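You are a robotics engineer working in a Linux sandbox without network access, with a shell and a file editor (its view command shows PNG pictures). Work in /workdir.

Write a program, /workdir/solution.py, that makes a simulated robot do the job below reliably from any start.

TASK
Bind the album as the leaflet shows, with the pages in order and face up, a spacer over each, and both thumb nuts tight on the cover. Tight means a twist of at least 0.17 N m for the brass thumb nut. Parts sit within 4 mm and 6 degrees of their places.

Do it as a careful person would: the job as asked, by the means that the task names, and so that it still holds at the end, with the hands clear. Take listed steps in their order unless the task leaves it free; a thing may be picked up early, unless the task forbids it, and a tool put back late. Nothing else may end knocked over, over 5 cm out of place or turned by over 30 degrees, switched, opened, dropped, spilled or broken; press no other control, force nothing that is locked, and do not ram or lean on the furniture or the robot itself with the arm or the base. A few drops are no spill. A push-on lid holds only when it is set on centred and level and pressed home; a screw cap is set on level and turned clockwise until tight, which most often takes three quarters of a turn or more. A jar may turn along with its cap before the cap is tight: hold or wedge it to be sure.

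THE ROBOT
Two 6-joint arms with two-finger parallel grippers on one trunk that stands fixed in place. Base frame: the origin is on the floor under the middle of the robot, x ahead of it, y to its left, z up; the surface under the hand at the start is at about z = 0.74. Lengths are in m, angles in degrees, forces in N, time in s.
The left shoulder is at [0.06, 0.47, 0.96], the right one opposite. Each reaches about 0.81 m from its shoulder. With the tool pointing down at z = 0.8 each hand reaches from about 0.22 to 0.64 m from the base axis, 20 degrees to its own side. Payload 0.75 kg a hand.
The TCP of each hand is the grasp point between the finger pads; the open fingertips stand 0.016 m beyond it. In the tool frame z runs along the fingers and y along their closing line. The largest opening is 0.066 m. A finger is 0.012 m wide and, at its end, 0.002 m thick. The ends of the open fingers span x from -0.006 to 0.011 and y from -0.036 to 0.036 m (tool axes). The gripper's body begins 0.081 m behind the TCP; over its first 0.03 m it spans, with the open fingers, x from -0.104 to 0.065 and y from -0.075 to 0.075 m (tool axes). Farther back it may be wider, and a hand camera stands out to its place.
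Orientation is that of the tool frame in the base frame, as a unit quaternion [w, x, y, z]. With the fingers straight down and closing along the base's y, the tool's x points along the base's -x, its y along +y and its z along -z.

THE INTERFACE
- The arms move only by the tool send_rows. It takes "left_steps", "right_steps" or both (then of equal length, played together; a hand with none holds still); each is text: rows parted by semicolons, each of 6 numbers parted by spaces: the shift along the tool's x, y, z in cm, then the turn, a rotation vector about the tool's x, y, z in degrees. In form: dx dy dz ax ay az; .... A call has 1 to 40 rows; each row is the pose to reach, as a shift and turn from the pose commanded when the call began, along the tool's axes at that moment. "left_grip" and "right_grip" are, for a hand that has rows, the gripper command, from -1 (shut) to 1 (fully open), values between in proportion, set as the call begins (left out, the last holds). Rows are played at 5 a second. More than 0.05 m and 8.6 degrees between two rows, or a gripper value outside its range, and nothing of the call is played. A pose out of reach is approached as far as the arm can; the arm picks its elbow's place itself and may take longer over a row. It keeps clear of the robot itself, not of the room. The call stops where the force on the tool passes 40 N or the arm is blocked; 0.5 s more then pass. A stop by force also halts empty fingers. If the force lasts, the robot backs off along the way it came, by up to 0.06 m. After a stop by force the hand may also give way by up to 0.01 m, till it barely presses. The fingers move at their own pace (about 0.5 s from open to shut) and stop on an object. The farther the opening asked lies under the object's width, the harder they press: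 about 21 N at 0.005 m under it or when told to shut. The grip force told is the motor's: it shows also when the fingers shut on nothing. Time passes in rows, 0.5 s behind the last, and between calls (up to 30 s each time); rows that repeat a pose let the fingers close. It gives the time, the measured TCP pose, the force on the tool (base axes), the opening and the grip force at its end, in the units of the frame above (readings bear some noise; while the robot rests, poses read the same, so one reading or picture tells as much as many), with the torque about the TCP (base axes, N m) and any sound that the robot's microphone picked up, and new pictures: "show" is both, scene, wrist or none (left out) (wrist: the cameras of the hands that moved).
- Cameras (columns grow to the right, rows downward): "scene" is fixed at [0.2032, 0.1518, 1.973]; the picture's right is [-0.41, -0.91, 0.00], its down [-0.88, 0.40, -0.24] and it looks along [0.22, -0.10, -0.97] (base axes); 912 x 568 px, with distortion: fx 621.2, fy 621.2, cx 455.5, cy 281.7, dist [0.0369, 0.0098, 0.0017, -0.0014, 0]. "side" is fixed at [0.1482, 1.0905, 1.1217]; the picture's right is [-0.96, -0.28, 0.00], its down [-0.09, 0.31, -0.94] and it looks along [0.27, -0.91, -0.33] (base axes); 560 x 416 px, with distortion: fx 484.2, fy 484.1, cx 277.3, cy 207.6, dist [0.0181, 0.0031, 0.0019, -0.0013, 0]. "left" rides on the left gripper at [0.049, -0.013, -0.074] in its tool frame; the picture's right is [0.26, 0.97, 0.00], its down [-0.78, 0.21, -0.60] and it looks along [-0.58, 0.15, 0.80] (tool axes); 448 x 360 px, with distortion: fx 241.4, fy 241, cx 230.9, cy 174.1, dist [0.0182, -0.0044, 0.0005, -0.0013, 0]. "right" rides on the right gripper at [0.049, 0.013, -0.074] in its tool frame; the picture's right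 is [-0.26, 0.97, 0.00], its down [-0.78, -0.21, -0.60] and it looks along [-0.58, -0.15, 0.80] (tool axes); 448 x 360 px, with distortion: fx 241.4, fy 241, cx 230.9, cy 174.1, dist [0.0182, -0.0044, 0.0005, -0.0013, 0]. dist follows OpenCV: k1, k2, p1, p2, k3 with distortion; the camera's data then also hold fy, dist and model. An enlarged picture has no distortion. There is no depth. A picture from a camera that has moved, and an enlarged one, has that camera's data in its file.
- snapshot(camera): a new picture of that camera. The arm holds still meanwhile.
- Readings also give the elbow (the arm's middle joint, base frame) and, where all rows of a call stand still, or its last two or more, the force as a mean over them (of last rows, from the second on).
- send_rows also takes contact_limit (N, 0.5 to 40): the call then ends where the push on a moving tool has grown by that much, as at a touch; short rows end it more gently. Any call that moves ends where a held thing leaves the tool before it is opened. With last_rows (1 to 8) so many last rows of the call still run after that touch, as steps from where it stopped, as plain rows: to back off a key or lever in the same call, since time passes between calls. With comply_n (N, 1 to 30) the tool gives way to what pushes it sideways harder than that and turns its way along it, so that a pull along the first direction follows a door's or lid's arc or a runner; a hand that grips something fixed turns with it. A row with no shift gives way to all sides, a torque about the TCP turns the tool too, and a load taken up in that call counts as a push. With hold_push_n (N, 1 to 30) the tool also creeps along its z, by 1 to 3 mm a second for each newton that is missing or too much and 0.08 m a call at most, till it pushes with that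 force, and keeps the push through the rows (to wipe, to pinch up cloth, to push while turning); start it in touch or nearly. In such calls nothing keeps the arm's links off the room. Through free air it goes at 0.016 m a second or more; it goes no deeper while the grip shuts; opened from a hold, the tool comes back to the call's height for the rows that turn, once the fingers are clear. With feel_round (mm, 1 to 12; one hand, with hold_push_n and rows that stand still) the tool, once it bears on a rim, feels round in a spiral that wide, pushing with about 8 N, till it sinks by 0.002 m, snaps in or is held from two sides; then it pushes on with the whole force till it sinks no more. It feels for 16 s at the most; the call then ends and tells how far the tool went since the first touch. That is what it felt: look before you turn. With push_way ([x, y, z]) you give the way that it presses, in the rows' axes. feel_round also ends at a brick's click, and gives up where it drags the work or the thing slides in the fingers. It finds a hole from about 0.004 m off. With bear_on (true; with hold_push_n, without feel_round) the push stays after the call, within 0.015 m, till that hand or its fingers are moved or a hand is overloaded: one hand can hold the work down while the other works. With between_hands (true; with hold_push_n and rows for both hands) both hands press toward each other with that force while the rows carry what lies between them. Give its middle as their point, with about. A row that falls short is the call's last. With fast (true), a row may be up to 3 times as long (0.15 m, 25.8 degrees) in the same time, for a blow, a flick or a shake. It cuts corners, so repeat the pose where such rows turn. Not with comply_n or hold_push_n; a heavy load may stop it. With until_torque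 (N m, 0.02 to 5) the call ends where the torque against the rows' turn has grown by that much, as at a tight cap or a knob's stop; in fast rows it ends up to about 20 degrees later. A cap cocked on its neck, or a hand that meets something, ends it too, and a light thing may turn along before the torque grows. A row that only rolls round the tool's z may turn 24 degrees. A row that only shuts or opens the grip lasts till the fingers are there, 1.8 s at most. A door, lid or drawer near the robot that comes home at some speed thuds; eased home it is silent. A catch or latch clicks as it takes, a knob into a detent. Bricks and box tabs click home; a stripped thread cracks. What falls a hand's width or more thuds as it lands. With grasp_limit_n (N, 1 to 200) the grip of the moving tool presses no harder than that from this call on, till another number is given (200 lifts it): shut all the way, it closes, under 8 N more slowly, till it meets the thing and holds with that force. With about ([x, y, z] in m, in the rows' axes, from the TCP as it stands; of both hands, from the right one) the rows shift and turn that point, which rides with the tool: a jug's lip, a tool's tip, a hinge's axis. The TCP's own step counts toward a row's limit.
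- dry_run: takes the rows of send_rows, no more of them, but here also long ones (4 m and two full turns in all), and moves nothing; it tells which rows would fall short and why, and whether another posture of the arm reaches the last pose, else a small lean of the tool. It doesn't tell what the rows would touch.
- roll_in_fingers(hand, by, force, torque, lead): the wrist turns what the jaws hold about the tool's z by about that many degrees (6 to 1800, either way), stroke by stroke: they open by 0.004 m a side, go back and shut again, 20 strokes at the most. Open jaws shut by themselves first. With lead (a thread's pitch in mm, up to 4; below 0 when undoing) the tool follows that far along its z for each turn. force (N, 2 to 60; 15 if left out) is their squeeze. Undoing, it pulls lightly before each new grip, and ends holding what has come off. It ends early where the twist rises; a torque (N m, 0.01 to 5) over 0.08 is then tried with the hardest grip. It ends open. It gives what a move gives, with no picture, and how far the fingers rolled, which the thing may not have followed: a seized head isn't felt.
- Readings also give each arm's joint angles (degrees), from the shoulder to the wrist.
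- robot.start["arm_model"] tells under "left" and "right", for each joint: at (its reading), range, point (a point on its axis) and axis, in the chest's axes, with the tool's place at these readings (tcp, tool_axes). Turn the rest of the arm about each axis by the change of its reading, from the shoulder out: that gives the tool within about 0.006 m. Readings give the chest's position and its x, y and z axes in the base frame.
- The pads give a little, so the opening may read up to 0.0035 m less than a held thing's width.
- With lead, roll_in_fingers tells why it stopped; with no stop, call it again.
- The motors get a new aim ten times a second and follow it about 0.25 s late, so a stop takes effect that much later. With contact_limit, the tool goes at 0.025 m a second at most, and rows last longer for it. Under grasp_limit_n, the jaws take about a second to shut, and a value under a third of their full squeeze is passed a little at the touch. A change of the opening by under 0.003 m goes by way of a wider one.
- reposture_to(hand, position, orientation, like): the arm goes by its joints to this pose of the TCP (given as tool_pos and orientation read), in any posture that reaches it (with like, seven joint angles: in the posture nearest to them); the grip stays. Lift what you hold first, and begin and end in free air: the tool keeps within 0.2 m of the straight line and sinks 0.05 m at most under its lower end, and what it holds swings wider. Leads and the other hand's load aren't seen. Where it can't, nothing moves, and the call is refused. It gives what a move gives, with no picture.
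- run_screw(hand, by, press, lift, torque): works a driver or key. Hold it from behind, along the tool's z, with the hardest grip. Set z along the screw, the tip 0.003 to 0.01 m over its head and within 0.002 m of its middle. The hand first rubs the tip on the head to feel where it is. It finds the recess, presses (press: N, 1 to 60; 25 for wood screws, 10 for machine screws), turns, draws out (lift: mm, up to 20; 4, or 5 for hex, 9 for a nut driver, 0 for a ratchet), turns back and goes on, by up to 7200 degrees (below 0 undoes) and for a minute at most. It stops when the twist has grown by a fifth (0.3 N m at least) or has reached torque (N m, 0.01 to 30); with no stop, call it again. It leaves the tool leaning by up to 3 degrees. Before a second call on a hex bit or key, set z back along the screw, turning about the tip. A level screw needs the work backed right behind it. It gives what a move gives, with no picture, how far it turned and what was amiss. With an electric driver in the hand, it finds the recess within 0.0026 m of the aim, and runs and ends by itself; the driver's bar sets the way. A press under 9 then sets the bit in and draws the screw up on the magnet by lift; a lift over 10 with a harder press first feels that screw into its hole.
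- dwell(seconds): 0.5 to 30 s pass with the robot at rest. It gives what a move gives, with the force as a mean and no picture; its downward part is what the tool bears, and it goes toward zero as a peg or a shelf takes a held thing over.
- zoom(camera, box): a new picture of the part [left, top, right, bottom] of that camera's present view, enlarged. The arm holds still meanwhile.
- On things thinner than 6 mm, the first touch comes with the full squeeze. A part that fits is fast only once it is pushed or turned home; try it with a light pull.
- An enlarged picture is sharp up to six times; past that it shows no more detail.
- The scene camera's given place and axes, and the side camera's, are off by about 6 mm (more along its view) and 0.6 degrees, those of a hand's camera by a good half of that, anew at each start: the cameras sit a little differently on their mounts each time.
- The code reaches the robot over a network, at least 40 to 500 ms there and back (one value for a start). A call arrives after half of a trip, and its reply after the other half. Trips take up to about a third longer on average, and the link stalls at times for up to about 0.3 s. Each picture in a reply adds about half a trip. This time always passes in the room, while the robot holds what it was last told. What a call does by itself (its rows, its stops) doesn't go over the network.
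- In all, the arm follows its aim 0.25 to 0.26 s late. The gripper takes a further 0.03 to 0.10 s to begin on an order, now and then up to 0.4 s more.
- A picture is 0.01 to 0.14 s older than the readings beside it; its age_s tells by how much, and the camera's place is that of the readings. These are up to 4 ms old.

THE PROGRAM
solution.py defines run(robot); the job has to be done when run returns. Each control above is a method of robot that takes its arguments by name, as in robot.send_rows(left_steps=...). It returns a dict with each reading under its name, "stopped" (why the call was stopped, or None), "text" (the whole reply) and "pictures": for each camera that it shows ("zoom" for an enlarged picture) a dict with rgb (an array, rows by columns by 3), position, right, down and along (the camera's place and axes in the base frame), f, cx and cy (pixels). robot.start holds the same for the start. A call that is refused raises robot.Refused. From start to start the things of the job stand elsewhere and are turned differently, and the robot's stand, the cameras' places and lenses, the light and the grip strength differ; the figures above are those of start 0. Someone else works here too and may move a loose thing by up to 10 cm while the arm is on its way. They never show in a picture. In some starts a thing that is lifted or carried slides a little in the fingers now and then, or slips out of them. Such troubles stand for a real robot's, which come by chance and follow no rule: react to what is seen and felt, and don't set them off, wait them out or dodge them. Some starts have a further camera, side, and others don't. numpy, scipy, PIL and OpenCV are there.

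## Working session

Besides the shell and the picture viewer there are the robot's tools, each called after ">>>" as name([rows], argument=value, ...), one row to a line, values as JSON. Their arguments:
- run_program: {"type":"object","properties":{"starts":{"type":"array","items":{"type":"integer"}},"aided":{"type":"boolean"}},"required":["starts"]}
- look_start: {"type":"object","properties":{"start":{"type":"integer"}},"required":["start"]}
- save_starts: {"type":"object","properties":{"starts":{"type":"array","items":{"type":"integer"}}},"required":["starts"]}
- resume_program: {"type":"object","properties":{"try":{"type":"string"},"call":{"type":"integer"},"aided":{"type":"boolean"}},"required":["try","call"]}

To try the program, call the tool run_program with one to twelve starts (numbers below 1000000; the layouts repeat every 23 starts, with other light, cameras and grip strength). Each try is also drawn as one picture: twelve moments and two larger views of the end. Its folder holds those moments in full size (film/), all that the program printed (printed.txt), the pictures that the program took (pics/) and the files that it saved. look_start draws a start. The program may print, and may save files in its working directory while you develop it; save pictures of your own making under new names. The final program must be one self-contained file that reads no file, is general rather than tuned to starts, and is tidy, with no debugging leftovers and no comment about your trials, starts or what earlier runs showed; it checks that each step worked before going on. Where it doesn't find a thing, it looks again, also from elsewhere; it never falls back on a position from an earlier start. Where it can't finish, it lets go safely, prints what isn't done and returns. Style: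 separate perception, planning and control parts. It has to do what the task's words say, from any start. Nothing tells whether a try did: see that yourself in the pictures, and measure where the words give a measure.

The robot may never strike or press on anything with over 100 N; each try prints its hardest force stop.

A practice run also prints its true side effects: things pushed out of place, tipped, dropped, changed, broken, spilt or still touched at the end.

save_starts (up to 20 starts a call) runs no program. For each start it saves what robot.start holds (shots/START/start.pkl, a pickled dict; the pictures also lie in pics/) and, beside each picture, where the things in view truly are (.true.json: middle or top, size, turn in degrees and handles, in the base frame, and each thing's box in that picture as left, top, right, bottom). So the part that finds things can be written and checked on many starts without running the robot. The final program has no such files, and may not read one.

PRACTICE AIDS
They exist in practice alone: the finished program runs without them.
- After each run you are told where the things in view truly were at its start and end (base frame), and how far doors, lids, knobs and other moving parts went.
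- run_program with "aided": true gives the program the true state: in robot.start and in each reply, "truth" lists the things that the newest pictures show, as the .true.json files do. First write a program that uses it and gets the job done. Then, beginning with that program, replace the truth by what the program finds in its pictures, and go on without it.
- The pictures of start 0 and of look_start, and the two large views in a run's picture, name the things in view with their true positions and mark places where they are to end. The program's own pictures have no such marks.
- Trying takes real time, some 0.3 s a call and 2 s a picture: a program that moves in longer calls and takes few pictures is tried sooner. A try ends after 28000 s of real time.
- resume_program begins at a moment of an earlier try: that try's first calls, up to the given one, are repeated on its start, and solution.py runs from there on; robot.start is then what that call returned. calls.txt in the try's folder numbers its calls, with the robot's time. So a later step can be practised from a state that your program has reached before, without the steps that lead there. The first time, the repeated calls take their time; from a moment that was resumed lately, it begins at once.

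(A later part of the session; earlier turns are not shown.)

```bash
cd /workdir; cat dev/src/s2_vision.py dev/src/s3_find.py
```

```text
# =============================================================================
# Perception: cameras and the mat's grid
# =============================================================================

GRID = 0.0254


class View:
    """One picture, with its lens and the camera's pose."""

    def __init__(self, picture, pose=None):
        self.rgb = picture["rgb"].astype(np.float32)
        self.focal = np.array([picture["f"], picture.get("fy", picture["f"])])
        self.centre = np.array([picture["cx"], picture["cy"]])
        self.dist = np.array(picture.get("dist", np.zeros(5)), float)
        self.size = np.array(self.rgb.shape[1::-1])
        self.pose = pose
        if pose is None:
            left, _, right = np.linalg.svd(np.c_[picture["right"], picture["down"], picture["along"]])
            self.pose = shift(*picture["position"])
            self.pose[:3, :3] = left @ right
        self.hidden = np.zeros(self.rgb.shape[:2], np.uint8)
        self.blocks = []

    @property
    def eye(self):
        return place_of(self.pose)

    def project(self, points):
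        local = (np.asarray(points) - self.eye) @ self.pose[:3, :3]
        x, y = (np.clip(local[..., i] / np.maximum(local[..., 2], 1e-3), -2, 2) for i in (0, 1))
        k1, k2, p1, p2, _ = self.dist
        r2 = x * x + y * y
        scale = 1 + k1 * r2 + k2 * r2 * r2
        return self.centre + self.focal * np.stack([x * scale + 2 * p1 * x * y + p2 * (r2 + 2 * x * x),
                                                    y * scale + 2 * p2 * x * y + p1 * (r2 + 2 * y * y)], -1)

    def rays(self, pixels):
        """Lines of sight in the camera's own axes."""
        normal = ((np.asarray(pixels, float) - self.centre) / self.focal).reshape(-1, 1, 2)
        straight = cv2.undistortPoints(normal, np.eye(3), self.dist).reshape(-1, 2)
        return np.c_[straight, np.ones(len(straight))]

    def sees(self, pixels, margin=2):
        inside = ((pixels >= margin) & (pixels <= self.size - 1 - margin)).all(-1)
        at = np.clip(np.round(pixels), 0, self.size - 1).astype(int)
        return inside & (self.hidden[at[..., 1], at[..., 0]] == 0)

    def hide(self, points):
        """Marks the outline of some points as blocked from view."""
        cv2.fillConvexPoly(self.hidden, cv2.convexHull(self.project(points).astype(np.int32)), 1)

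    def behind_blocks(self, points):
        """Which points lie behind one of the blocks, boxes given as (pose, corner, corner) in mm."""
        behind = np.zeros(len(points), bool)
        for pose, *corners in self.blocks:
            start = carry(inverse(pose), points)
            way = carry(inverse(pose), self.eye) - start
            crossings = (np.array(corners)[:, None] * MM - start) / np.where(abs(way) < 1e-9, 1e-9, way)
            behind |= np.maximum(crossings.min(0).max(1), 0) < crossings.max(0).min(1)
        return behind

    def from_above(self, centre, half, pitch, z):
        """A level plane seen from above (columns along x), and what of it is in sight."""
        xs, ys = (np.arange(-n, n + 1) * pitch for n in np.ceil(np.asarray(half) / pitch))
        x, y = np.meshgrid(centre[0] + xs, centre[1] + ys)
        pixels = self.project(np.stack([x, y, np.full_like(x, z)], -1)).astype(np.float32)
        blur = max(0.3, 0.4 * pitch * self.focal[0] / length(self.eye - [*centre[:2], z]))
        image = cv2.remap(cv2.GaussianBlur(self.rgb, (0, 0), blur), pixels, None, cv2.INTER_LINEAR)
        return image, self.sees(pixels), np.array([x[0, 0], y[0, 0]])


def sample(image, pixels):
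    return map_coordinates(image, [pixels[..., 1], pixels[..., 0]], order=1, mode="nearest")


def peak_offset(before, at, after):
    return np.clip(0.5 * (before - after) / np.minimum(before - 2 * at + after, -1e-9), -1, 1)


def thin_lines(view):
    """Pixels, normals and strengths of faint bright lines on a plain grey ground."""
    grey = view.rgb.mean(2)
    level = np.log(grey + 8)
    y, x = np.mgrid[-10:11, -10:11]
    angles = np.arange(16) * np.pi / 16
    responses = []
    for angle in angles:
        across = (x * np.cos(angle) + y * np.sin(angle)) / 1.1
        bell = np.exp(-across ** 2 / 2 - (y * np.cos(angle) - x * np.sin(angle)) ** 2 / 32)
        kernel = (1 - across ** 2) * bell
        kernel -= bell * kernel.sum() / bell.sum()
        responses.append(cv2.filter2D(level, -1, (2 * kernel / abs(kernel).sum()).astype(np.float32)))
    responses = np.array(responses)
    best = responses.max(0)
    smooth = cv2.GaussianBlur(level, (0, 0), 1.0)
    colour = cv2.GaussianBlur(view.rgb, (0, 0), 1.5)
    window = np.ones((9, 9))
    plain = ((np.ptp(colour, axis=2) < 0.3 * (colour.max(2) + 8)) & (grey < 170) & (view.hidden == 0)
             & (cv2.dilate(smooth, window) - cv2.erode(smooth, window) < 0.42))
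    plain[:5] = plain[-5:] = plain[:, :5] = plain[:, -5:] = False
    noise = 1.48 * np.median(abs(responses[::4][:, plain])) if plain.any() else 1.0
    rows, columns = np.nonzero(plain & (best > max(3.2 * noise, 0.012)))
    index, strength = responses[:, rows, columns].argmax(0), best[rows, columns]
    angle = (index + peak_offset(responses[index - 1, rows, columns], strength,
                                 responses[(index + 1) % 16, rows, columns])) * np.pi / 16
    pixels, normals = np.c_[columns, rows], np.c_[np.cos(angle), np.sin(angle)]
    before, after = sample(best, pixels - normals), sample(best, pixels + normals)
    step = abs(sample(smooth, pixels - 3 * normals) - sample(smooth, pixels + 3 * normals))
    keep = (strength > before) & (strength > after) & (step < 1.2 * strength)
    pixels = pixels + normals * peak_offset(before, strength, after)[:, None]
    return pixels[keep], normals[keep], np.minimum(strength[keep], 0.08)


def pose_from_grid(view):
    """The camera's true turn and height from the mat's grid, or None if too little shows."""
    pixels, normals, weight = thin_lines(view)
    if len(pixels) < 200:
        return None
    rays = view.rays(pixels)
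    axes = view.pose[:3, :3]
    steep = unit(rays) @ axes[2] < -0.3
    rays, normals, weight = rays[steep], normals[steep], weight[steep]
    planes = unit(np.cross(rays, np.c_[-normals[:, 1], normals[:, 0], 0 * weight]))
    for spread in np.repeat([0.15, 0.1, 0.06, 0.04, 0.04], 3):
        turned = planes @ axes.T
        across = (abs(turned[:, 0]) <= abs(turned[:, 1])).astype(int)
        along = np.eye(3)[1 - across]
        miss = (turned * along).sum(1)
        step = solve(np.cross(turned, along), -miss, weight / (1 + (miss / spread) ** 2) ** 2, 1e-3)
        axes = turn(*np.degrees(step))[:3, :3] @ axes
    good = abs(miss) < 0.12
    rays, across, weight = rays[good], across[good], weight[good]
    sight, normal = rays @ axes.T, np.eye(3)[across]
    slope = -(sight * normal).sum(1) / sight[:, 2]
    spots = sight[:, :2] / sight[:, 2:] * (view.eye[2] - TABLE)
    away = length(spots - np.median(spots[sight[:, 2] <= np.median(sight[:, 2])], axis=0))
    near = weight / (1 + (away / 0.15) ** 4)
    heights = view.eye[2] - TABLE + np.arange(-0.02, 0.02, 0.0005)
    comb = (near * np.exp(2j * np.pi * np.outer(heights, slope) / GRID)) @ normal[:, :2]
    best = abs(comb).sum(1).argmax()
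    eye = np.r_[-np.angle(comb[best]) / (2 * np.pi) * GRID, heights[best]]
    for spread, extent in np.repeat([(3, 0.15), (2, 0.2), (1.5, 0.3), (1, 0.5), (0.6, 1), (0.5, 1)], 2, axis=0):
        sight = rays @ axes.T
        ahead = (sight * normal).sum(1)
        line = np.round((eye[across] - ahead * eye[2] / sight[:, 2]) / GRID) * GRID
        plane = normal * eye[2] + np.outer(line - eye[across], UP)
        scale = view.focal[0] / length((plane @ axes)[:, :2])
        miss = (plane * sight).sum(1) * scale
        slopes = np.c_[np.cross(sight, plane), -sight[:, 2:] * normal[:, :2], ahead] * scale[:, None]
        step = solve(slopes, -miss, weight / (1 + (away / extent) ** 4) / (1 + (miss / spread) ** 2) ** 2, 1.0)
        axes, eye = turn(*np.degrees(step[:3]))[:3, :3] @ axes, eye + step[3:]
    close = abs(miss) < 0.6
    view.grid_info = (int(close.sum()), round(close.mean(), 2), np.bincount(across[close], minlength=2))  # DEV
    if close.mean() < 0.5 or np.bincount(across[close], minlength=2).min() < 60:
        return None
    pose = shift(*view.eye[:2], TABLE + eye[2])
    pose[:3, :3] = axes
    return pose


def solve(slopes, values, weights, damping):
    """Weighted least squares."""
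    normal = slopes.T @ (slopes * weights[:, None]) + damping * np.eye(slopes.shape[1])
    return np.linalg.solve(normal, slopes.T @ (weights * values))


# =============================================================================
# Perception: fitting outlines to edges
# =============================================================================

def trace(view, outline, pose):
    """The outline's points in sight: places, pixels and normals in the picture."""
    points, tangents, facing = outline.seen_from(carry(inverse(pose), view.eye))
    points, tangents = carry(pose, points), tangents @ pose[:3, :3].T
    pixels = view.project(points)
    along = unit(view.project(points + 0.1 * MM * tangents) - pixels)
    keep = facing & view.sees(pixels) & ~view.behind_blocks(points)
    return points[keep], pixels[keep], np.c_[along[:, 1], -along[:, 0]][keep]


def edge_profiles(image, pixels, normals, steps):
    """How fast the colour changes along each normal, and how distinct that is, from 0 to 1."""
    tangents = np.c_[-normals[:, 1], normals[:, 0]]
    reach = np.r_[steps[0] - (steps[1] - steps[0]), steps, steps[-1] + (steps[1] - steps[0])]
    lines = pixels[:, None] + normals[:, None] * reach[:, None]
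    colour = sum(cv2.remap(image, (lines + side * tangents[:, None]).astype(np.float32), None,
                           cv2.INTER_CUBIC, borderMode=cv2.BORDER_REPLICATE) for side in (-1.5, 0, 1.5)) / 3
    change = length(colour[:, 2:] - colour[:, :-2]) / (2 * (steps[1] - steps[0]))
    return change, change / (change + 0.04 * (colour[:, 1:-1].mean(2) + 40))


def seek_outline(view, outline, pose, reach):
    """Shifts an outline, by up to three reaches along x, y and z, to where it meets most edges."""
    points, pixels, normals = trace(view, outline, pose)
    if len(points) < 12:
        return pose
    slopes = np.stack([((view.project(points + way * MM) - pixels) * normals).sum(1) / MM for way in np.eye(3)])
    pitch = 1.5 / abs(slopes).max(1)
    shifts = np.stack(np.meshgrid(*(step * np.arange(-(far // step), far // step + 1)
                                    for far, step in zip(reach, pitch))), -1).reshape(-1, 3)
    limit = int(np.dot(reach, abs(slopes)).max()) + 2
    _, sharp = edge_profiles(cv2.GaussianBlur(view.rgb, (0, 0), 1.2), pixels, normals, np.arange(-limit, limit + 1.0))
    score = sum(profile[np.round(shifts @ slope).astype(int) + limit] for profile, slope in zip(sharp, slopes.T))
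    return shift(*shifts[(score / len(points) - 0.03 * (length(shifts) / max(reach)) ** 2).argmax()]) @ pose


def fit_outline(view, outline, pose, doubt, reaches=(6, 4, 2.5, 1.5, 1.5)):
    """Lays an outline on the picture's edges.

    doubt is how far the pose given may be off (three shifts, three turns).
    Gives the pose and the share of the outline that lies on an edge.
    """
    image = cv2.GaussianBlur(view.rgb, (0, 0), 0.8)
    start, doubt, share = pose, np.asarray(doubt, float), 0.0
    for reach in reaches:
        points, pixels, normals = trace(view, outline, pose)
        if len(points) < 12:
            return start, 0.0
        steps = np.arange(-2 * reach, 2 * reach + 0.1, 0.5)
        change, sharp = edge_profiles(image, pixels, normals, steps)
        peaks = np.zeros_like(sharp)
        peaks[:, 1:-1] = sharp[:, 1:-1] * (change[:, 1:-1] >= np.maximum(change[:, :-2], change[:, 2:]))
        at = np.clip((peaks ** 2 * np.exp(-(steps / reach) ** 2 / 2)).argmax(1), 1, len(steps) - 2)
        each = np.arange(len(at))
        found = steps[at] + 0.5 * peak_offset(change[each, at - 1], change[each, at], change[each, at + 1])
        strength = peaks[each, at]
        local = carry(inverse(pose), points)
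        slopes = np.stack([((view.project(carry(displaced(pose, 1e-3 * way), local)) - pixels)
                            * normals).sum(1) * 1e3 for way in np.diag(doubt)], 1)
        rows, pull = np.r_[slopes, np.eye(6)], offset(pose, start) / doubt
        miss = found
        for spread in (2 * reach, reach, reach / 2, reach / 3):
            weight = 2 * strength ** 2 / (1 + (miss / spread) ** 2) ** 2
            step = solve(rows, np.r_[found, pull], np.r_[weight, np.ones(6)], 0.0)
            miss = found - slopes @ step
        pose = displaced(pose, step * doubt)
        share = np.mean((abs(miss) < 1.0) & (strength > 0.3))
    return pose, share


# =============================================================================
# Perception: finding parts
# =============================================================================

class Thing:
    """A part and where it lies."""

    def __init__(self, kind, pose, score=1.0):
        self.kind, self.pose, self.score = kind, pose, score

    @property
    def middle(self):
        return carry(self.pose, self.kind.middle)

    @property
    def footprint(self):
        return carry(self.pose, np.c_[self.kind.body, 0 * self.kind.body[:, 0]])[:, :2]


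def features(rgb):
    """Brightness and two colour differences, on a log scale."""
    r, g, b = np.moveaxis(np.log(np.asarray(rgb, np.float32) + 20), -1, 0)
    return np.stack([(r + g + b) / 3, 1.6 * (r - g), 1.1 * (b - g)])


def template(kind, paint, yaw, pitch):
    """A part from above with a rim of mat, and the mask of both."""
    half = int((kind.radius + 8 * MM) / pitch) + 1
    fine = 3
    size = (2 * half + 1) * fine
    image, mask = np.full((size, size, 3), MAT, np.uint8), np.zeros((size, size), np.uint8)
    axes = turn(z=yaw)[:2, :2]

    def corners(polygon):
        return [np.round(((polygon - kind.middle[:2]) @ axes.T / pitch * fine + size // 2) * 8).astype(np.int32)]

    for polygon, colour in paint:
        cv2.fillPoly(image, corners(polygon * MM), colour, cv2.LINE_AA, 3)
    cv2.fillPoly(mask, corners(kind.body), 255, shift=3)
    cv2.polylines(mask, corners(kind.body), True, 255, int(14 * MM / pitch * fine), shift=3)
    image, mask = (cv2.resize(a, None, fx=1 / fine, fy=1 / fine, interpolation=cv2.INTER_AREA) for a in (image, mask))
    return features(cv2.GaussianBlur(image, (0, 0), 0.5)), mask.astype(np.float32) / 255


def search(view, kind, centre, half, yaws=None, count=1, z=TABLE):
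    """The best matches of a kind whose middle lies in a box round a centre, best first."""
    pitch = min(4 * MM, kind.radius / 8, np.ptp(kind.body, axis=0).min() / 8)
    if yaws is None:
        yaws = np.arange(0, max(kind.period, 1), 7.5)
    border = int((kind.radius + 8 * MM) / pitch) + 1
    image, seen, corner = view.from_above(centre, np.asarray(half) + border * pitch, pitch, z + kind.thickness)
    shape = [cv2.getOptimalDFTSize(n) for n in seen.shape]
    rows, columns = (n - 2 * border for n in seen.shape)
    picture = features(image)
    picture = (picture - features(MAT)[:, None, None]) * seen
    spectra = rfft2(np.r_[picture, [(picture ** 2).sum(0), seen]].astype(np.float32), shape)
    best, best_yaw = np.full((rows, columns), -1.0), np.zeros((rows, columns))
    for yaw, paint in itertools.product(yaws, kind.paints):
        model, mask = template(kind, paint, yaw, pitch)
        model = model - features(MAT)[:, None, None]
        own = rfft2(np.r_[model * mask, [(model ** 2).sum(0) * mask, mask]], shape).conj()
        sums = irfft2(np.r_[spectra * own[4], own[:4] * spectra[4], [(spectra[:3] * own[:3]).sum(0)]],
                      shape)[:, :rows, :columns]
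        area = np.maximum(sums[4], 1.0)
        spread = np.maximum(sums[3] - (sums[:3] ** 2).sum(0) / area, 0) + 0.01 * area
        own_spread = np.maximum(sums[8] - (sums[5:8] ** 2).sum(0) / area, 0) + 0.01 * area
        match = (sums[9] - (sums[:3] * sums[5:8]).sum(0) / area) / np.sqrt(spread * own_spread)
        match -= 0.12 * length(np.moveaxis(sums[:3] - sums[5:8], 0, -1) * [0.5, 1, 1]) / area
        match *= np.minimum(1, area / mask.sum() / 0.6)
        best_yaw[match > best] = yaw
        best = np.maximum(best, match)
    found = []
    for _ in range(count):
        row, column = np.unravel_index(best.argmax(), best.shape)
        middle = corner + pitch * (np.array([column, row]) + border)
        found.append(Thing(kind, flat(*middle, best_yaw[row, column], z) @ shift(*-kind.middle), best[row, column]))
        body = (found[-1].footprint - corner) / pitch - border
        cv2.fillPoly(best, [np.round(body).astype(np.int32)], -1.0)
    return found


def overlap(first, second):
    """The share of the smaller of two footprints that the other covers."""
    hulls = [cv2.convexHull(thing.footprint.astype(np.float32) / MM) for thing in (first, second)]
    return cv2.intersectConvexConvex(*hulls)[0] / min(map(cv2.contourArea, hulls))


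class Table:
    """The mat's extent and the leaflet's stand, from a picture of the whole table."""

    PITCH, DEPTH, WIDTH = 4 * MM, 0.66, 1.26

    def __init__(self, view):
        image, seen, corner = view.from_above((0.55, 0.0), (0.45, 0.85), self.PITCH, TABLE)
        look = features(image)
        xs, ys = (corner[i] + self.PITCH * np.arange(seen.shape[1 - i]) for i in (0, 1))
        inner = np.outer(abs(ys) < 0.45, abs(xs - 0.52) < 0.18) & seen
        dim = inner & (look[0] < np.percentile(look[0][inner], 60))
        look -= np.median(look[:, dim], axis=1)[:, None, None]
        grey = seen & (np.hypot(look[1], look[2]) < 0.25)
        mat = grey & (look[0] < 0.6)

        def rim(band, axis):
            return (mat & band).sum(axis) < 0.1 * (seen & band).sum(axis) - 0.5

        self.near = xs[rim((abs(ys) < 0.45)[:, None], 0) & (xs < 0.45)].max(initial=0.19)
        sides = rim((xs > self.near + 0.02) & (xs < self.near + self.DEPTH - 0.02), 1)
        right, left = ys[sides & (ys < -0.35)].max(initial=-1), ys[sides & (ys > 0.35)].min(initial=1)
        middle = np.mean([y for y, found in ((right + self.WIDTH / 2, right > -1), (left - self.WIDTH / 2, left < 1))
                          if found] or [0])
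        self.right, self.left = max(right, middle - self.WIDTH / 2), min(left, middle + self.WIDTH / 2)
        far_half = np.outer((ys > self.right + 0.02) & (ys < self.left - 0.02),
                            (xs > self.near + 0.25) & (xs < self.near + self.DEPTH - 0.03))
        white = (far_half & grey & (look[0] > 0.7)).astype(np.uint8)
        blob = max(cv2.findContours(white, cv2.RETR_EXTERNAL, cv2.CHAIN_APPROX_SIMPLE)[0], key=cv2.contourArea)
        filled = cv2.drawContours(0 * white, [blob], 0, 1, cv2.FILLED)
        sheet = cv2.findNonZero(cv2.morphologyEx(filled, cv2.MORPH_OPEN, np.ones((3, 3))))
        self.leaflet = cv2.convexHull(sheet)[:, 0] * self.PITCH + corner

    def holds(self, points, margin=0.0):
        x, y = points[..., 0], points[..., 1]
        return ((x > self.near + margin) & (x < self.near + self.DEPTH - margin)
                & (y > self.right + margin) & (y < self.left - margin))


def distance_to(polygon, points):
    """About how far points lie outside a convex polygon; below 0 inside."""
    hull = cv2.convexHull(polygon.astype(np.float32))[:, 0].astype(float)
    sides = unit(np.roll(hull, -1, 0) - hull)
    normals = np.c_[sides[:, 1], -sides[:, 0]]
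    return (points[..., :2] @ normals.T - (hull * normals).sum(1)).max(-1)


def survey(view, table, wanted, known=(), centre=None, half=None):
    """Looks for parts all over the table or in a box, except where known things lie."""
    if centre is None:
        centre = (table.near + 0.29, (table.left + table.right) / 2)
        half = (0.31, (table.left - table.right) / 2)
    candidates = [thing for kind in dict.fromkeys(wanted)
                  for thing in search(view, kind, centre, half, count=KIT.count(kind) * 3 + 1)]
    wanted, found = list(wanted), []
    for thing in sorted(candidates, key=lambda thing: -thing.score - 2 * thing.kind.radius):
        if (thing.kind in wanted and thing.score > 0.5 and distance_to(table.leaflet, thing.middle) > 0
                and table.holds(thing.middle, -0.012 if thing.kind is NUT else 0.005)
                and all(overlap(thing, other) < 0.5 for other in found + list(known))):
            thing.pose = fit_outline(view, thing.kind.outline, thing.pose, LYING, (2, 1.5, 1))[0]
            wanted.remove(thing.kind)
            found.append(thing)
    return found


LYING = (4 * MM, 4 * MM, 0.3 * MM, 0.2, 0.2, 4.0)
UNSURE = (4 * MM, 4 * MM, 3 * MM, 2.0, 2.0, 4.0)


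def camera_mount(view, opening):
    """Where a hand's camera truly sits, from a view, in the hand's frame, of its fingers."""
    outline = finger_outline(opening)
    _, pixels, normals = trace(view, outline, np.eye(4))
    dark = cv2.GaussianBlur(np.minimum(view.rgb.max(2), 110), (0, 0), 2)
    points = outline.rows[:, :3]
    steps = np.arange(-12, 12.1, 0.75) * MM
    shifts = np.array(list(itertools.product(steps, steps, steps[::4])))
    pixels = view.project(points + shifts[:, None])
    contrast = abs(sample(dark, pixels + 3 * normals) - sample(dark, pixels - 3 * normals)).sum(1)
    fingers, share = fit_outline(view, outline, shift(*shifts[contrast.argmax()]), [3 * MM] * 3 + [0.15] * 3)
    return inverse(fingers) @ view.pose, share
```

```bash
cd /workdir; cat dev/src/s4_plan.py dev/src/s5_arm.py
```

```text
# =============================================================================
# Planning
# =============================================================================

WORKER, WATCHER = "right", "left"
LINKAGES = {side: Linkage(side) for side in (WORKER, WATCHER)}
WIDEST = 66 * MM
CARRY = 0.10


class Grasp:
    """A way to hold a part: the hand's pose in the part's frame."""

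    def __init__(self, kind, grip, flip, tilt):
        point, way, self.width = grip
        self.tilt = tilt
        self.askew = kind is SPACER and way != 0
        self.opening = min(WIDEST, self.width + (30 if kind is BACK else 18) * MM)
        lift = (0.7 + 5 * abs(np.sin(np.radians(tilt)))) * MM
        self.hold = shift(*(point + lift * UP)) @ turn(z=way - 90 + flip) @ turn(y=tilt) @ DOWN
        if kind is NUT:
            self.hold = self.hold @ shift(x=TIP[0, 3])
        self.cost = (tilt / 20) ** 2 + abs(tilt) / 20 + abs(np.sin(np.radians(way))) * (12 if self.askew else 0.5)


def grasps_of(kind, steepest=40):
    return [Grasp(kind, grip, flip, tilt) for grip in kind.grips for flip in (0, 180)
            for tilt in (0, -10, 10, -18, 18, -26, 26, -33, -40) if abs(tilt) <= steepest]


def strain(side, hands):
    """How awkward it is to work at hand poses; infinite where they are out of reach."""
    linkage = LINKAGES[side]
    slack = np.minimum(linkage.slack(hands), linkage.slack(raised(hands, CARRY)) + 4) - 8
    q = linkage.joints(hands)
    cost = 2 / (1 + np.maximum(slack, 0) / 4) + abs(q[..., 5]) / 200 + abs(q[..., 3]) / 60
    return np.where(slack > 0, cost, np.inf)


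def points_on(thing):
    """Points on the top of a thing, and along the posts of the back."""
    kind = thing.kind
    rim = Outline().loop(kind.body / MM, kind.thickness / MM, 6).rows[:, :3]
    top = kind.outline.rows[kind.outline.rows[:, 2] > kind.thickness + MM, :3]
    posts = [[0, y * MM, z] for y in POSTS for z in np.arange(-0.03, POST_TOP + 0.005, 0.008) if kind is BACK]
    return carry(thing.pose, np.r_[rim, top, np.reshape(posts, (-1, 3))])


def touches(hand, opening, points, margin):
    """Whether the gripper comes near any of some points."""
    x, y, z = carry(inverse(hand), points).T
    depth = -z
    fingers = ((depth > -MM) & (depth < 0.1) & (abs(y) < opening / 2 + 3 * MM + np.minimum(0.6 * depth, 0.028) + margin)
               & (x > -6 * MM - 0.37 * np.minimum(depth, 0.062) - margin)
               & (x < 6 * MM + 0.22 * np.minimum(depth, 0.05) + margin))
    body = (depth > 0.088 - margin) & (x > -0.107 - margin) & (x < 0.065 + margin) & (abs(y) < 0.075 + margin)
    return (fingers | body).any()


class Planner:
    """Chooses grasps and free spots among the things on the table."""

    def __init__(self, table, things):
        self.table, self.things = table, things

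    def clear_for(self, hand, grasp, thing, ignore=()):
        """Whether the gripper has room at a pose, with the thing lying in it."""
        points = [points_on(other) for other in self.things if other is not thing and other not in ignore]
        if thing.kind is BACK:
            other_post = [[0, -grasp.hold[1, 3], z] for z in np.arange(0.02, POST_TOP + 0.005, 0.008)]
            points.append(carry(hand @ inverse(grasp.hold), other_post))
        corners = carry(hand, [[x, y, z] for x in (-0.107, 0.065) for y in (-0.075, 0.075) for z in (-0.097, -0.14)]
                        + [[0, y, 0] for y in (-0.04, 0.04)])
        corners[:, 0] -= 0.45 * (corners[:, 2] - TABLE)
        return (distance_to(self.table.leaflet, corners).min() > 8 * MM
                and not touches(hand, grasp.opening, np.concatenate(points + [np.zeros((0, 3))]), 5 * MM))

    def ways_to_pick(self, side, thing, steepest=40):
        """The grasps with which an arm can take a thing, with their costs, best first."""
        grasps = grasps_of(thing.kind, steepest)
        costs = strain(side, thing.pose @ np.array([grasp.hold for grasp in grasps]))
        ways = [(cost + grasp.cost, grasp) for cost, grasp in zip(costs, grasps)
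                if cost < np.inf and self.clear_for(thing.pose @ grasp.hold, grasp, thing)]
        return sorted(ways, key=lambda way: way[0])

    def spots(self, kind):
        """Poses all over the near half of the table."""
        xs = self.table.near + np.arange(0.02, 0.42, 0.015)
        ys = np.arange(self.table.right + 0.03, self.table.left - 0.03, 0.02)
        turns = np.array([turn(z=yaw) @ shift(*-kind.middle) for yaw in range(0, 360, 30 if kind is NUT else 15)])
        return (np.array([shift(x, y, TABLE) for x in xs for y in ys])[:, None] @ turns).reshape(-1, 4, 4)

    @staticmethod
    def gaps(kind, poses, polygon):
        """How far a part at each pose stays from a convex polygon."""
        body = cv2.convexHull(cv2.boxPoints(cv2.minAreaRect(kind.body.astype(np.float32))))[:, 0]
        ours = np.c_[body, np.zeros(4), np.ones(4)] @ poses.transpose(0, 2, 1)
        theirs = (np.c_[polygon, 0 * polygon[:, 0] + TABLE] - poses[:, None, :3, 3]) @ poses[:, :3, :3]

        def beyond(convex, points):
            hull = cv2.convexHull(convex.astype(np.float32))[:, 0].astype(float)
            sides = unit(np.roll(hull, -1, 0) - hull)
            normals = np.c_[sides[:, 1], -sides[:, 0]]
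            return ((points[..., :2] @ normals.T).min(1) - (hull * normals).sum(1)).max(1)

        return np.maximum(beyond(polygon, ours), beyond(body, theirs))

    def free_spots(self, thing, poses, reserved):
        """Of some poses, those on the table and off reserved ground, and what lies at each."""
        kind = thing.kind
        corners = np.c_[kind.body, 0 * kind.body[:, 0], 1 + 0 * kind.body[:, 0]] @ poses.transpose(0, 2, 1)
        poses = poses[self.table.holds(corners, 0.012 if kind.radius < 0.06 else 0.0).all(1)]
        room = (30 if kind is NUT else 20) * MM
        for polygon in [self.table.leaflet] + [other.footprint for other in reserved]:
            poses = poses[self.gaps(kind, poses, polygon) > room + 15 * MM]
        others = [other for other in self.things if other is not thing and other not in reserved]
        gaps = np.array([self.gaps(kind, poses, other.footprint) for other in others]).reshape(len(others), len(poses))
        return poses, others, gaps.T - room

    def hop(self, thing, worth, reserved=(), poses=None, may_clear=True):
        """The best single pick and place: (side, grasp, pose, things to clear away first).

        worth gives the cost of leaving the thing at each of some poses.
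        """
        poses, others, gaps = self.free_spots(thing, self.spots(thing.kind) if poses is None else poses, reserved)
        blocked = gaps < 0
        cost = (np.where(blocked, 8.0 if may_clear else np.inf, 0).sum(1)
                + 0.5 * np.exp(-np.maximum(gaps, 0) / 0.01).sum(1))
        poses, blocked, cost = (values[cost < 30] for values in (poses, blocked, cost))
        cost = cost + worth(poses) + 0.5 * length(poses[:, :2, 3] - thing.pose[:2, 3])
        best = np.argsort(cost)[:3000]
        poses, blocked, cost = (values[best[cost[best] < np.inf]] for values in (poses, blocked, cost))
        ways = [(side, grasp, pick) for side in LINKAGES for pick, grasp in self.ways_to_pick(side, thing)[:30]]
        totals = np.array([pick + cost + strain(side, poses @ grasp.hold) for side, grasp, pick in ways])
        for rank in np.argsort(totals, axis=None)[:200]:
            way, spot = np.unravel_index(rank, totals.shape)
            side, grasp, _ = ways[way]
            in_the_way = [other for other, hit in zip(others, blocked[spot]) if hit]
            if totals[way, spot] < np.inf and self.clear_for(poses[spot] @ grasp.hold, grasp, thing, in_the_way):
                return side, grasp, poses[spot], in_the_way
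        return None

    def sites(self):
        """Poses of the back at which one arm can bind while the other watches, and their costs."""
        poses = np.array([flat(self.table.near + x, y, yaw) for x in np.arange(0.07, 0.24, 0.01)
                          for y in np.arange(-0.25, -0.139, 0.01) for yaw in (-90, -80, -70, -60)])
        reach = length(poses[:, :2, 3] - LINKAGES[WORKER].shoulder[:2])
        cost = ((reach - 0.45) / 0.04) ** 2 + [watch_pose(pose)[1] for pose in poses]
        return poses[cost < 6], cost[cost < 6]


def watch_pose(album):
    """Where the watching hand holds its camera to see the posts from the spine's side, and the cost."""
    sight = shift(0, 0, POST_TOP - 0.012)
    camera = turn(y=90 + 35) @ shift(z=-0.28) @ turn(y=17) @ turn(z=14.85) @ shift(-0.0464, 0.013, 0.0896)
    offsets = np.array([0, -10, 10, -20, 20])
    hands = np.array([album @ sight @ turn(z=angle) @ camera for angle in offsets])
    slack = LINKAGES[WATCHER].slack(hands) - 8
    cost = np.where(slack > 0, 2 / (1 + np.maximum(slack, 0) / 4), np.inf) + (offsets / 20) ** 2
    return hands[cost.argmin()], cost.min()


def threading_grasps(kind, album):
    """The grasps with which the worker can put a part on the posts, and their costs."""
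    grasps = [grasp for grasp in grasps_of(kind, 0 if kind is NUT else 10) if not grasp.askew]
    costs = strain(WORKER, raised(album, 0.01) @ np.array([grasp.hold for grasp in grasps]))
    return [(cost + 2 * grasp.cost, grasp) for cost, grasp in zip(costs, grasps) if cost < np.inf]


def pick_cost(grasps, poses):
    """The least cost at which the worker takes a part from each pose with one of some grasps."""
    return np.min([cost + strain(WORKER, poses @ grasp.hold) for cost, grasp in grasps], axis=0)


# =============================================================================
# Control: one arm
# =============================================================================

class Arm:
    """Moves one hand to true poses, against sag, friction and reading errors."""

    def __init__(self, robot, side):
        self.robot, self.side = robot, side
        self.linkage = Linkage(side)
        self.reply = robot.start
        self.command = self.reading
        self.error = np.zeros(6)
        self.errors = []
        self.trim = np.zeros(6)
        self.mount = (shift(*-place_of(TIP)) @ shift(0.049, 0.013 * self.linkage.mirror, -0.0736)
                      @ turn(z=90 + 14.85 * self.linkage.mirror) @ turn(x=-36.65))

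    def read(self, name):
        return self.reply[f"{self.side}_{name}"]

    @property
    def reading(self):
        w, x, y, z = self.read("orientation")
        pose = shift(*self.read("tool_pos"))
        pose[:3, :3] = Rotation.from_quat([x, y, z, w]).as_matrix()
        return pose @ TIP

    @property
    def q(self):
        return self.linkage.joints(self.reading)

    @property
    def pose(self):
        """Where the hand truly is, as far as known."""
        return displaced(self.reading, self.error)

    def correct(self, pose):
        """Takes a pose that a camera measured as the truth."""
        self.error = offset(self.reading, pose)
        self.errors.append((self.q, self.error))

    def expect_error(self, pose):
        """The reading error to expect at a pose, from the nearest postures seen."""
        if not self.errors:
            return np.zeros(6)
        postures, errors = map(np.array, zip(*self.errors))
        distance = length((postures - self.linkage.joints(pose)) * [1, 1, 1, 1, 1, 0.15])
        weight = np.linspace(1, 2, len(errors)) / (distance + 3) ** 4
        return weight @ errors / (weight.sum() + 1 / 60 ** 4)

    def send(self, commands, grip=None, **options):
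        """Plays a list of commanded poses and gives the reply."""
        if "show" in options:
            commands = commands + commands[-1:]
        if grip is not None:
            options[f"{self.side}_grip"] = float(np.clip(grip / 0.033 - 1, -1, 1))
        for first in range(0, len(commands), 40):
            batch = commands[first:first + 40]
            steps = [TIP @ inverse(self.command) @ pose @ inverse(TIP) for pose in batch]
            rows = [np.r_[100 * place_of(step), turn_of(step)] for step in steps]
            text = "; ".join(" ".join(f"{value:.4f}" for value in row) for row in rows)
            self.reply = self.robot.send_rows(**{f"{self.side}_steps": text}, **options)
            self.command = batch[-1]
            if self.reply["stopped"]:
                say("stopped", self.side, self.reply["stopped"])  # DEV
                least, most = self.linkage.play(self.q)
                self.command = self.linkage.hand(self.q - (least + most) / 2)
                raise Trouble(f"the {self.side} arm was stopped: {self.reply['stopped']}")
        if length(place_of(self.reading) - place_of(self.command)) > 0.035:
            say("short", self.side, self.reply["text"])  # DEV
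            raise Trouble(f"the {self.side} arm fell short")
        return self.reply

    def aim_for(self, pose, start):
        """The command that brings the joints from start to rest at a true pose."""
        q = self.linkage.joints(displaced(pose, -self.error))
        least, most = self.linkage.play(q)
        way = np.clip((q - start) / 0.25, -1, 1)
        return self.linkage.hand(q - (least + most) / 2 + way * (most - least) / 2)

    def line(self, start, end, step=0.03):
        change = offset(start, end)
        rows = int(max(length(change[:3]) / step, length(change[3:]) / 8)) + 1
        return [displaced(start, change * (row + 1) / rows) for row in range(rows)]

    def arc(self, start, end, step=0.03):
        """Rows that swing about the shoulder and keep the wrist within its range."""
        centre = self.linkage.shoulder * [1, 1, 0]
        ends = []
        for pose in (start, end):
            x, y, z = place_of(pose) - centre
            ends.append(np.r_[self.linkage.joints(pose), np.hypot(x, y), np.arctan2(y, x), z])
        rows = int(length(place_of(end) - place_of(start)) / step) + 1
        while True:
            poses = [start]
            for between in np.linspace(*ends, rows + 1)[1:-1]:
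                pose = self.linkage.hand(between[:6])
                radius, bearing, z = between[6:]
                pose[:3, 3] = centre + [radius * np.cos(bearing), radius * np.sin(bearing), z]
                poses.append(pose)
            poses.append(end)
            changes = np.array([offset(a, b) for a, b in zip(poses, poses[1:])])
            excess = max(length(changes[:, :3]).max() / (1.2 * step), length(changes[:, 3:]).max() / 8)
            if excess <= 1:
                return poses[1:]
            rows = int(rows * excess) + 1

    def move(self, *poses, step=0.03, **options):
        """Goes through true poses, all near the present posture, on straight lines."""
        commands, q = [self.command], self.q
        for pose in poses:
            commands += self.line(commands[-1], self.aim_for(pose, q), step)
            q = self.linkage.joints(displaced(pose, -self.error))
        return self.send(commands[1:], **options)

    def travel(self, *poses, **options):
        """Goes through true poses that may lie far apart."""
        commands, q = [self.command], self.q
        for pose in poses:
            self.error = self.expect_error(pose)
            commands += self.arc(commands[-1], self.aim_for(pose, q))
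            q = self.linkage.joints(displaced(pose, -self.error))
        return self.send(commands[1:], **options)

    def aim_from_above(self, pose):
        """Joint angles at a true pose, the aims that bring them there while sinking, and a run-up to these."""
        q, below = (self.linkage.joints(displaced(raised(pose, z), -self.error)) for z in (0, -0.01))
        least, most = self.linkage.play(q)
        way = np.where((below - q) * [0, 1, 1, 0, 1, 0] < 0, -1, 1)
        aim = q - np.where(way > 0, least, most) + self.trim
        return q, aim, aim - way * (most - least + 0.5)

    def settle(self, pose, learning=0.4):
        """Sinks to a true pose, each joint always coming from the same side, and learns from the miss."""
        q, aim, run_up = self.aim_from_above(pose)
        command, run_up = self.linkage.hand(aim), raised(self.linkage.hand(run_up), 3 * MM)
        self.send(self.line(self.command, run_up, 0.02) + [run_up] + self.line(run_up, command, 0.005) + [command])
        self.trim = self.trim + learning * np.clip(q - self.q, -1, 1)

    def sink(self, start, end, step=0.004, **options):
        """Goes on from one true pose to a lower one, with the joints loaded as they are."""
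        aim = self.linkage.joints(self.command) + self.aim_from_above(end)[1] - self.aim_from_above(start)[1]
        commands = self.line(self.command, self.linkage.hand(aim), step)
        return self.send(commands + commands[-1:], **options)

    def reposture(self, pose):
        """Goes to a pose by the joints; this also tells the commanded pose anew."""
        tool = pose @ inverse(TIP)
        x, y, z, w = Rotation.from_matrix(tool[:3, :3]).as_quat()
        self.reply = self.robot.reposture_to(hand=self.side, position=place_of(tool).tolist(),
                                             orientation=[float(v) for v in (w, x, y, z)])
        self.command = pose
        self.error = self.expect_error(pose)

    def set_grip(self, opening, rows=3, **options):
        return self.send([self.command] * rows, grip=opening, **options)

    def view(self, picture=None):
        """The hand camera's view, with the fingers masked."""
        view = View(picture or self.reply["pictures"][self.side], self.pose @ self.mount)
        for side in (1, -1):
            view.hide(carry(self.pose, finger_corners(self.read("opening"), side)))
        return view

    def take_bearings(self):
        """Corrects the hand's pose by the mat's grid in the newest picture; gives the view."""
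        view = self.view()
        camera = pose_from_grid(view)
        if camera is not None:
            hand = camera @ inverse(self.mount)
            hand[:2, 3] = self.reading[:2, 3]
            self.correct(hand)
            view.pose = self.pose @ self.mount
        view.gridded = camera is not None
        return view
```

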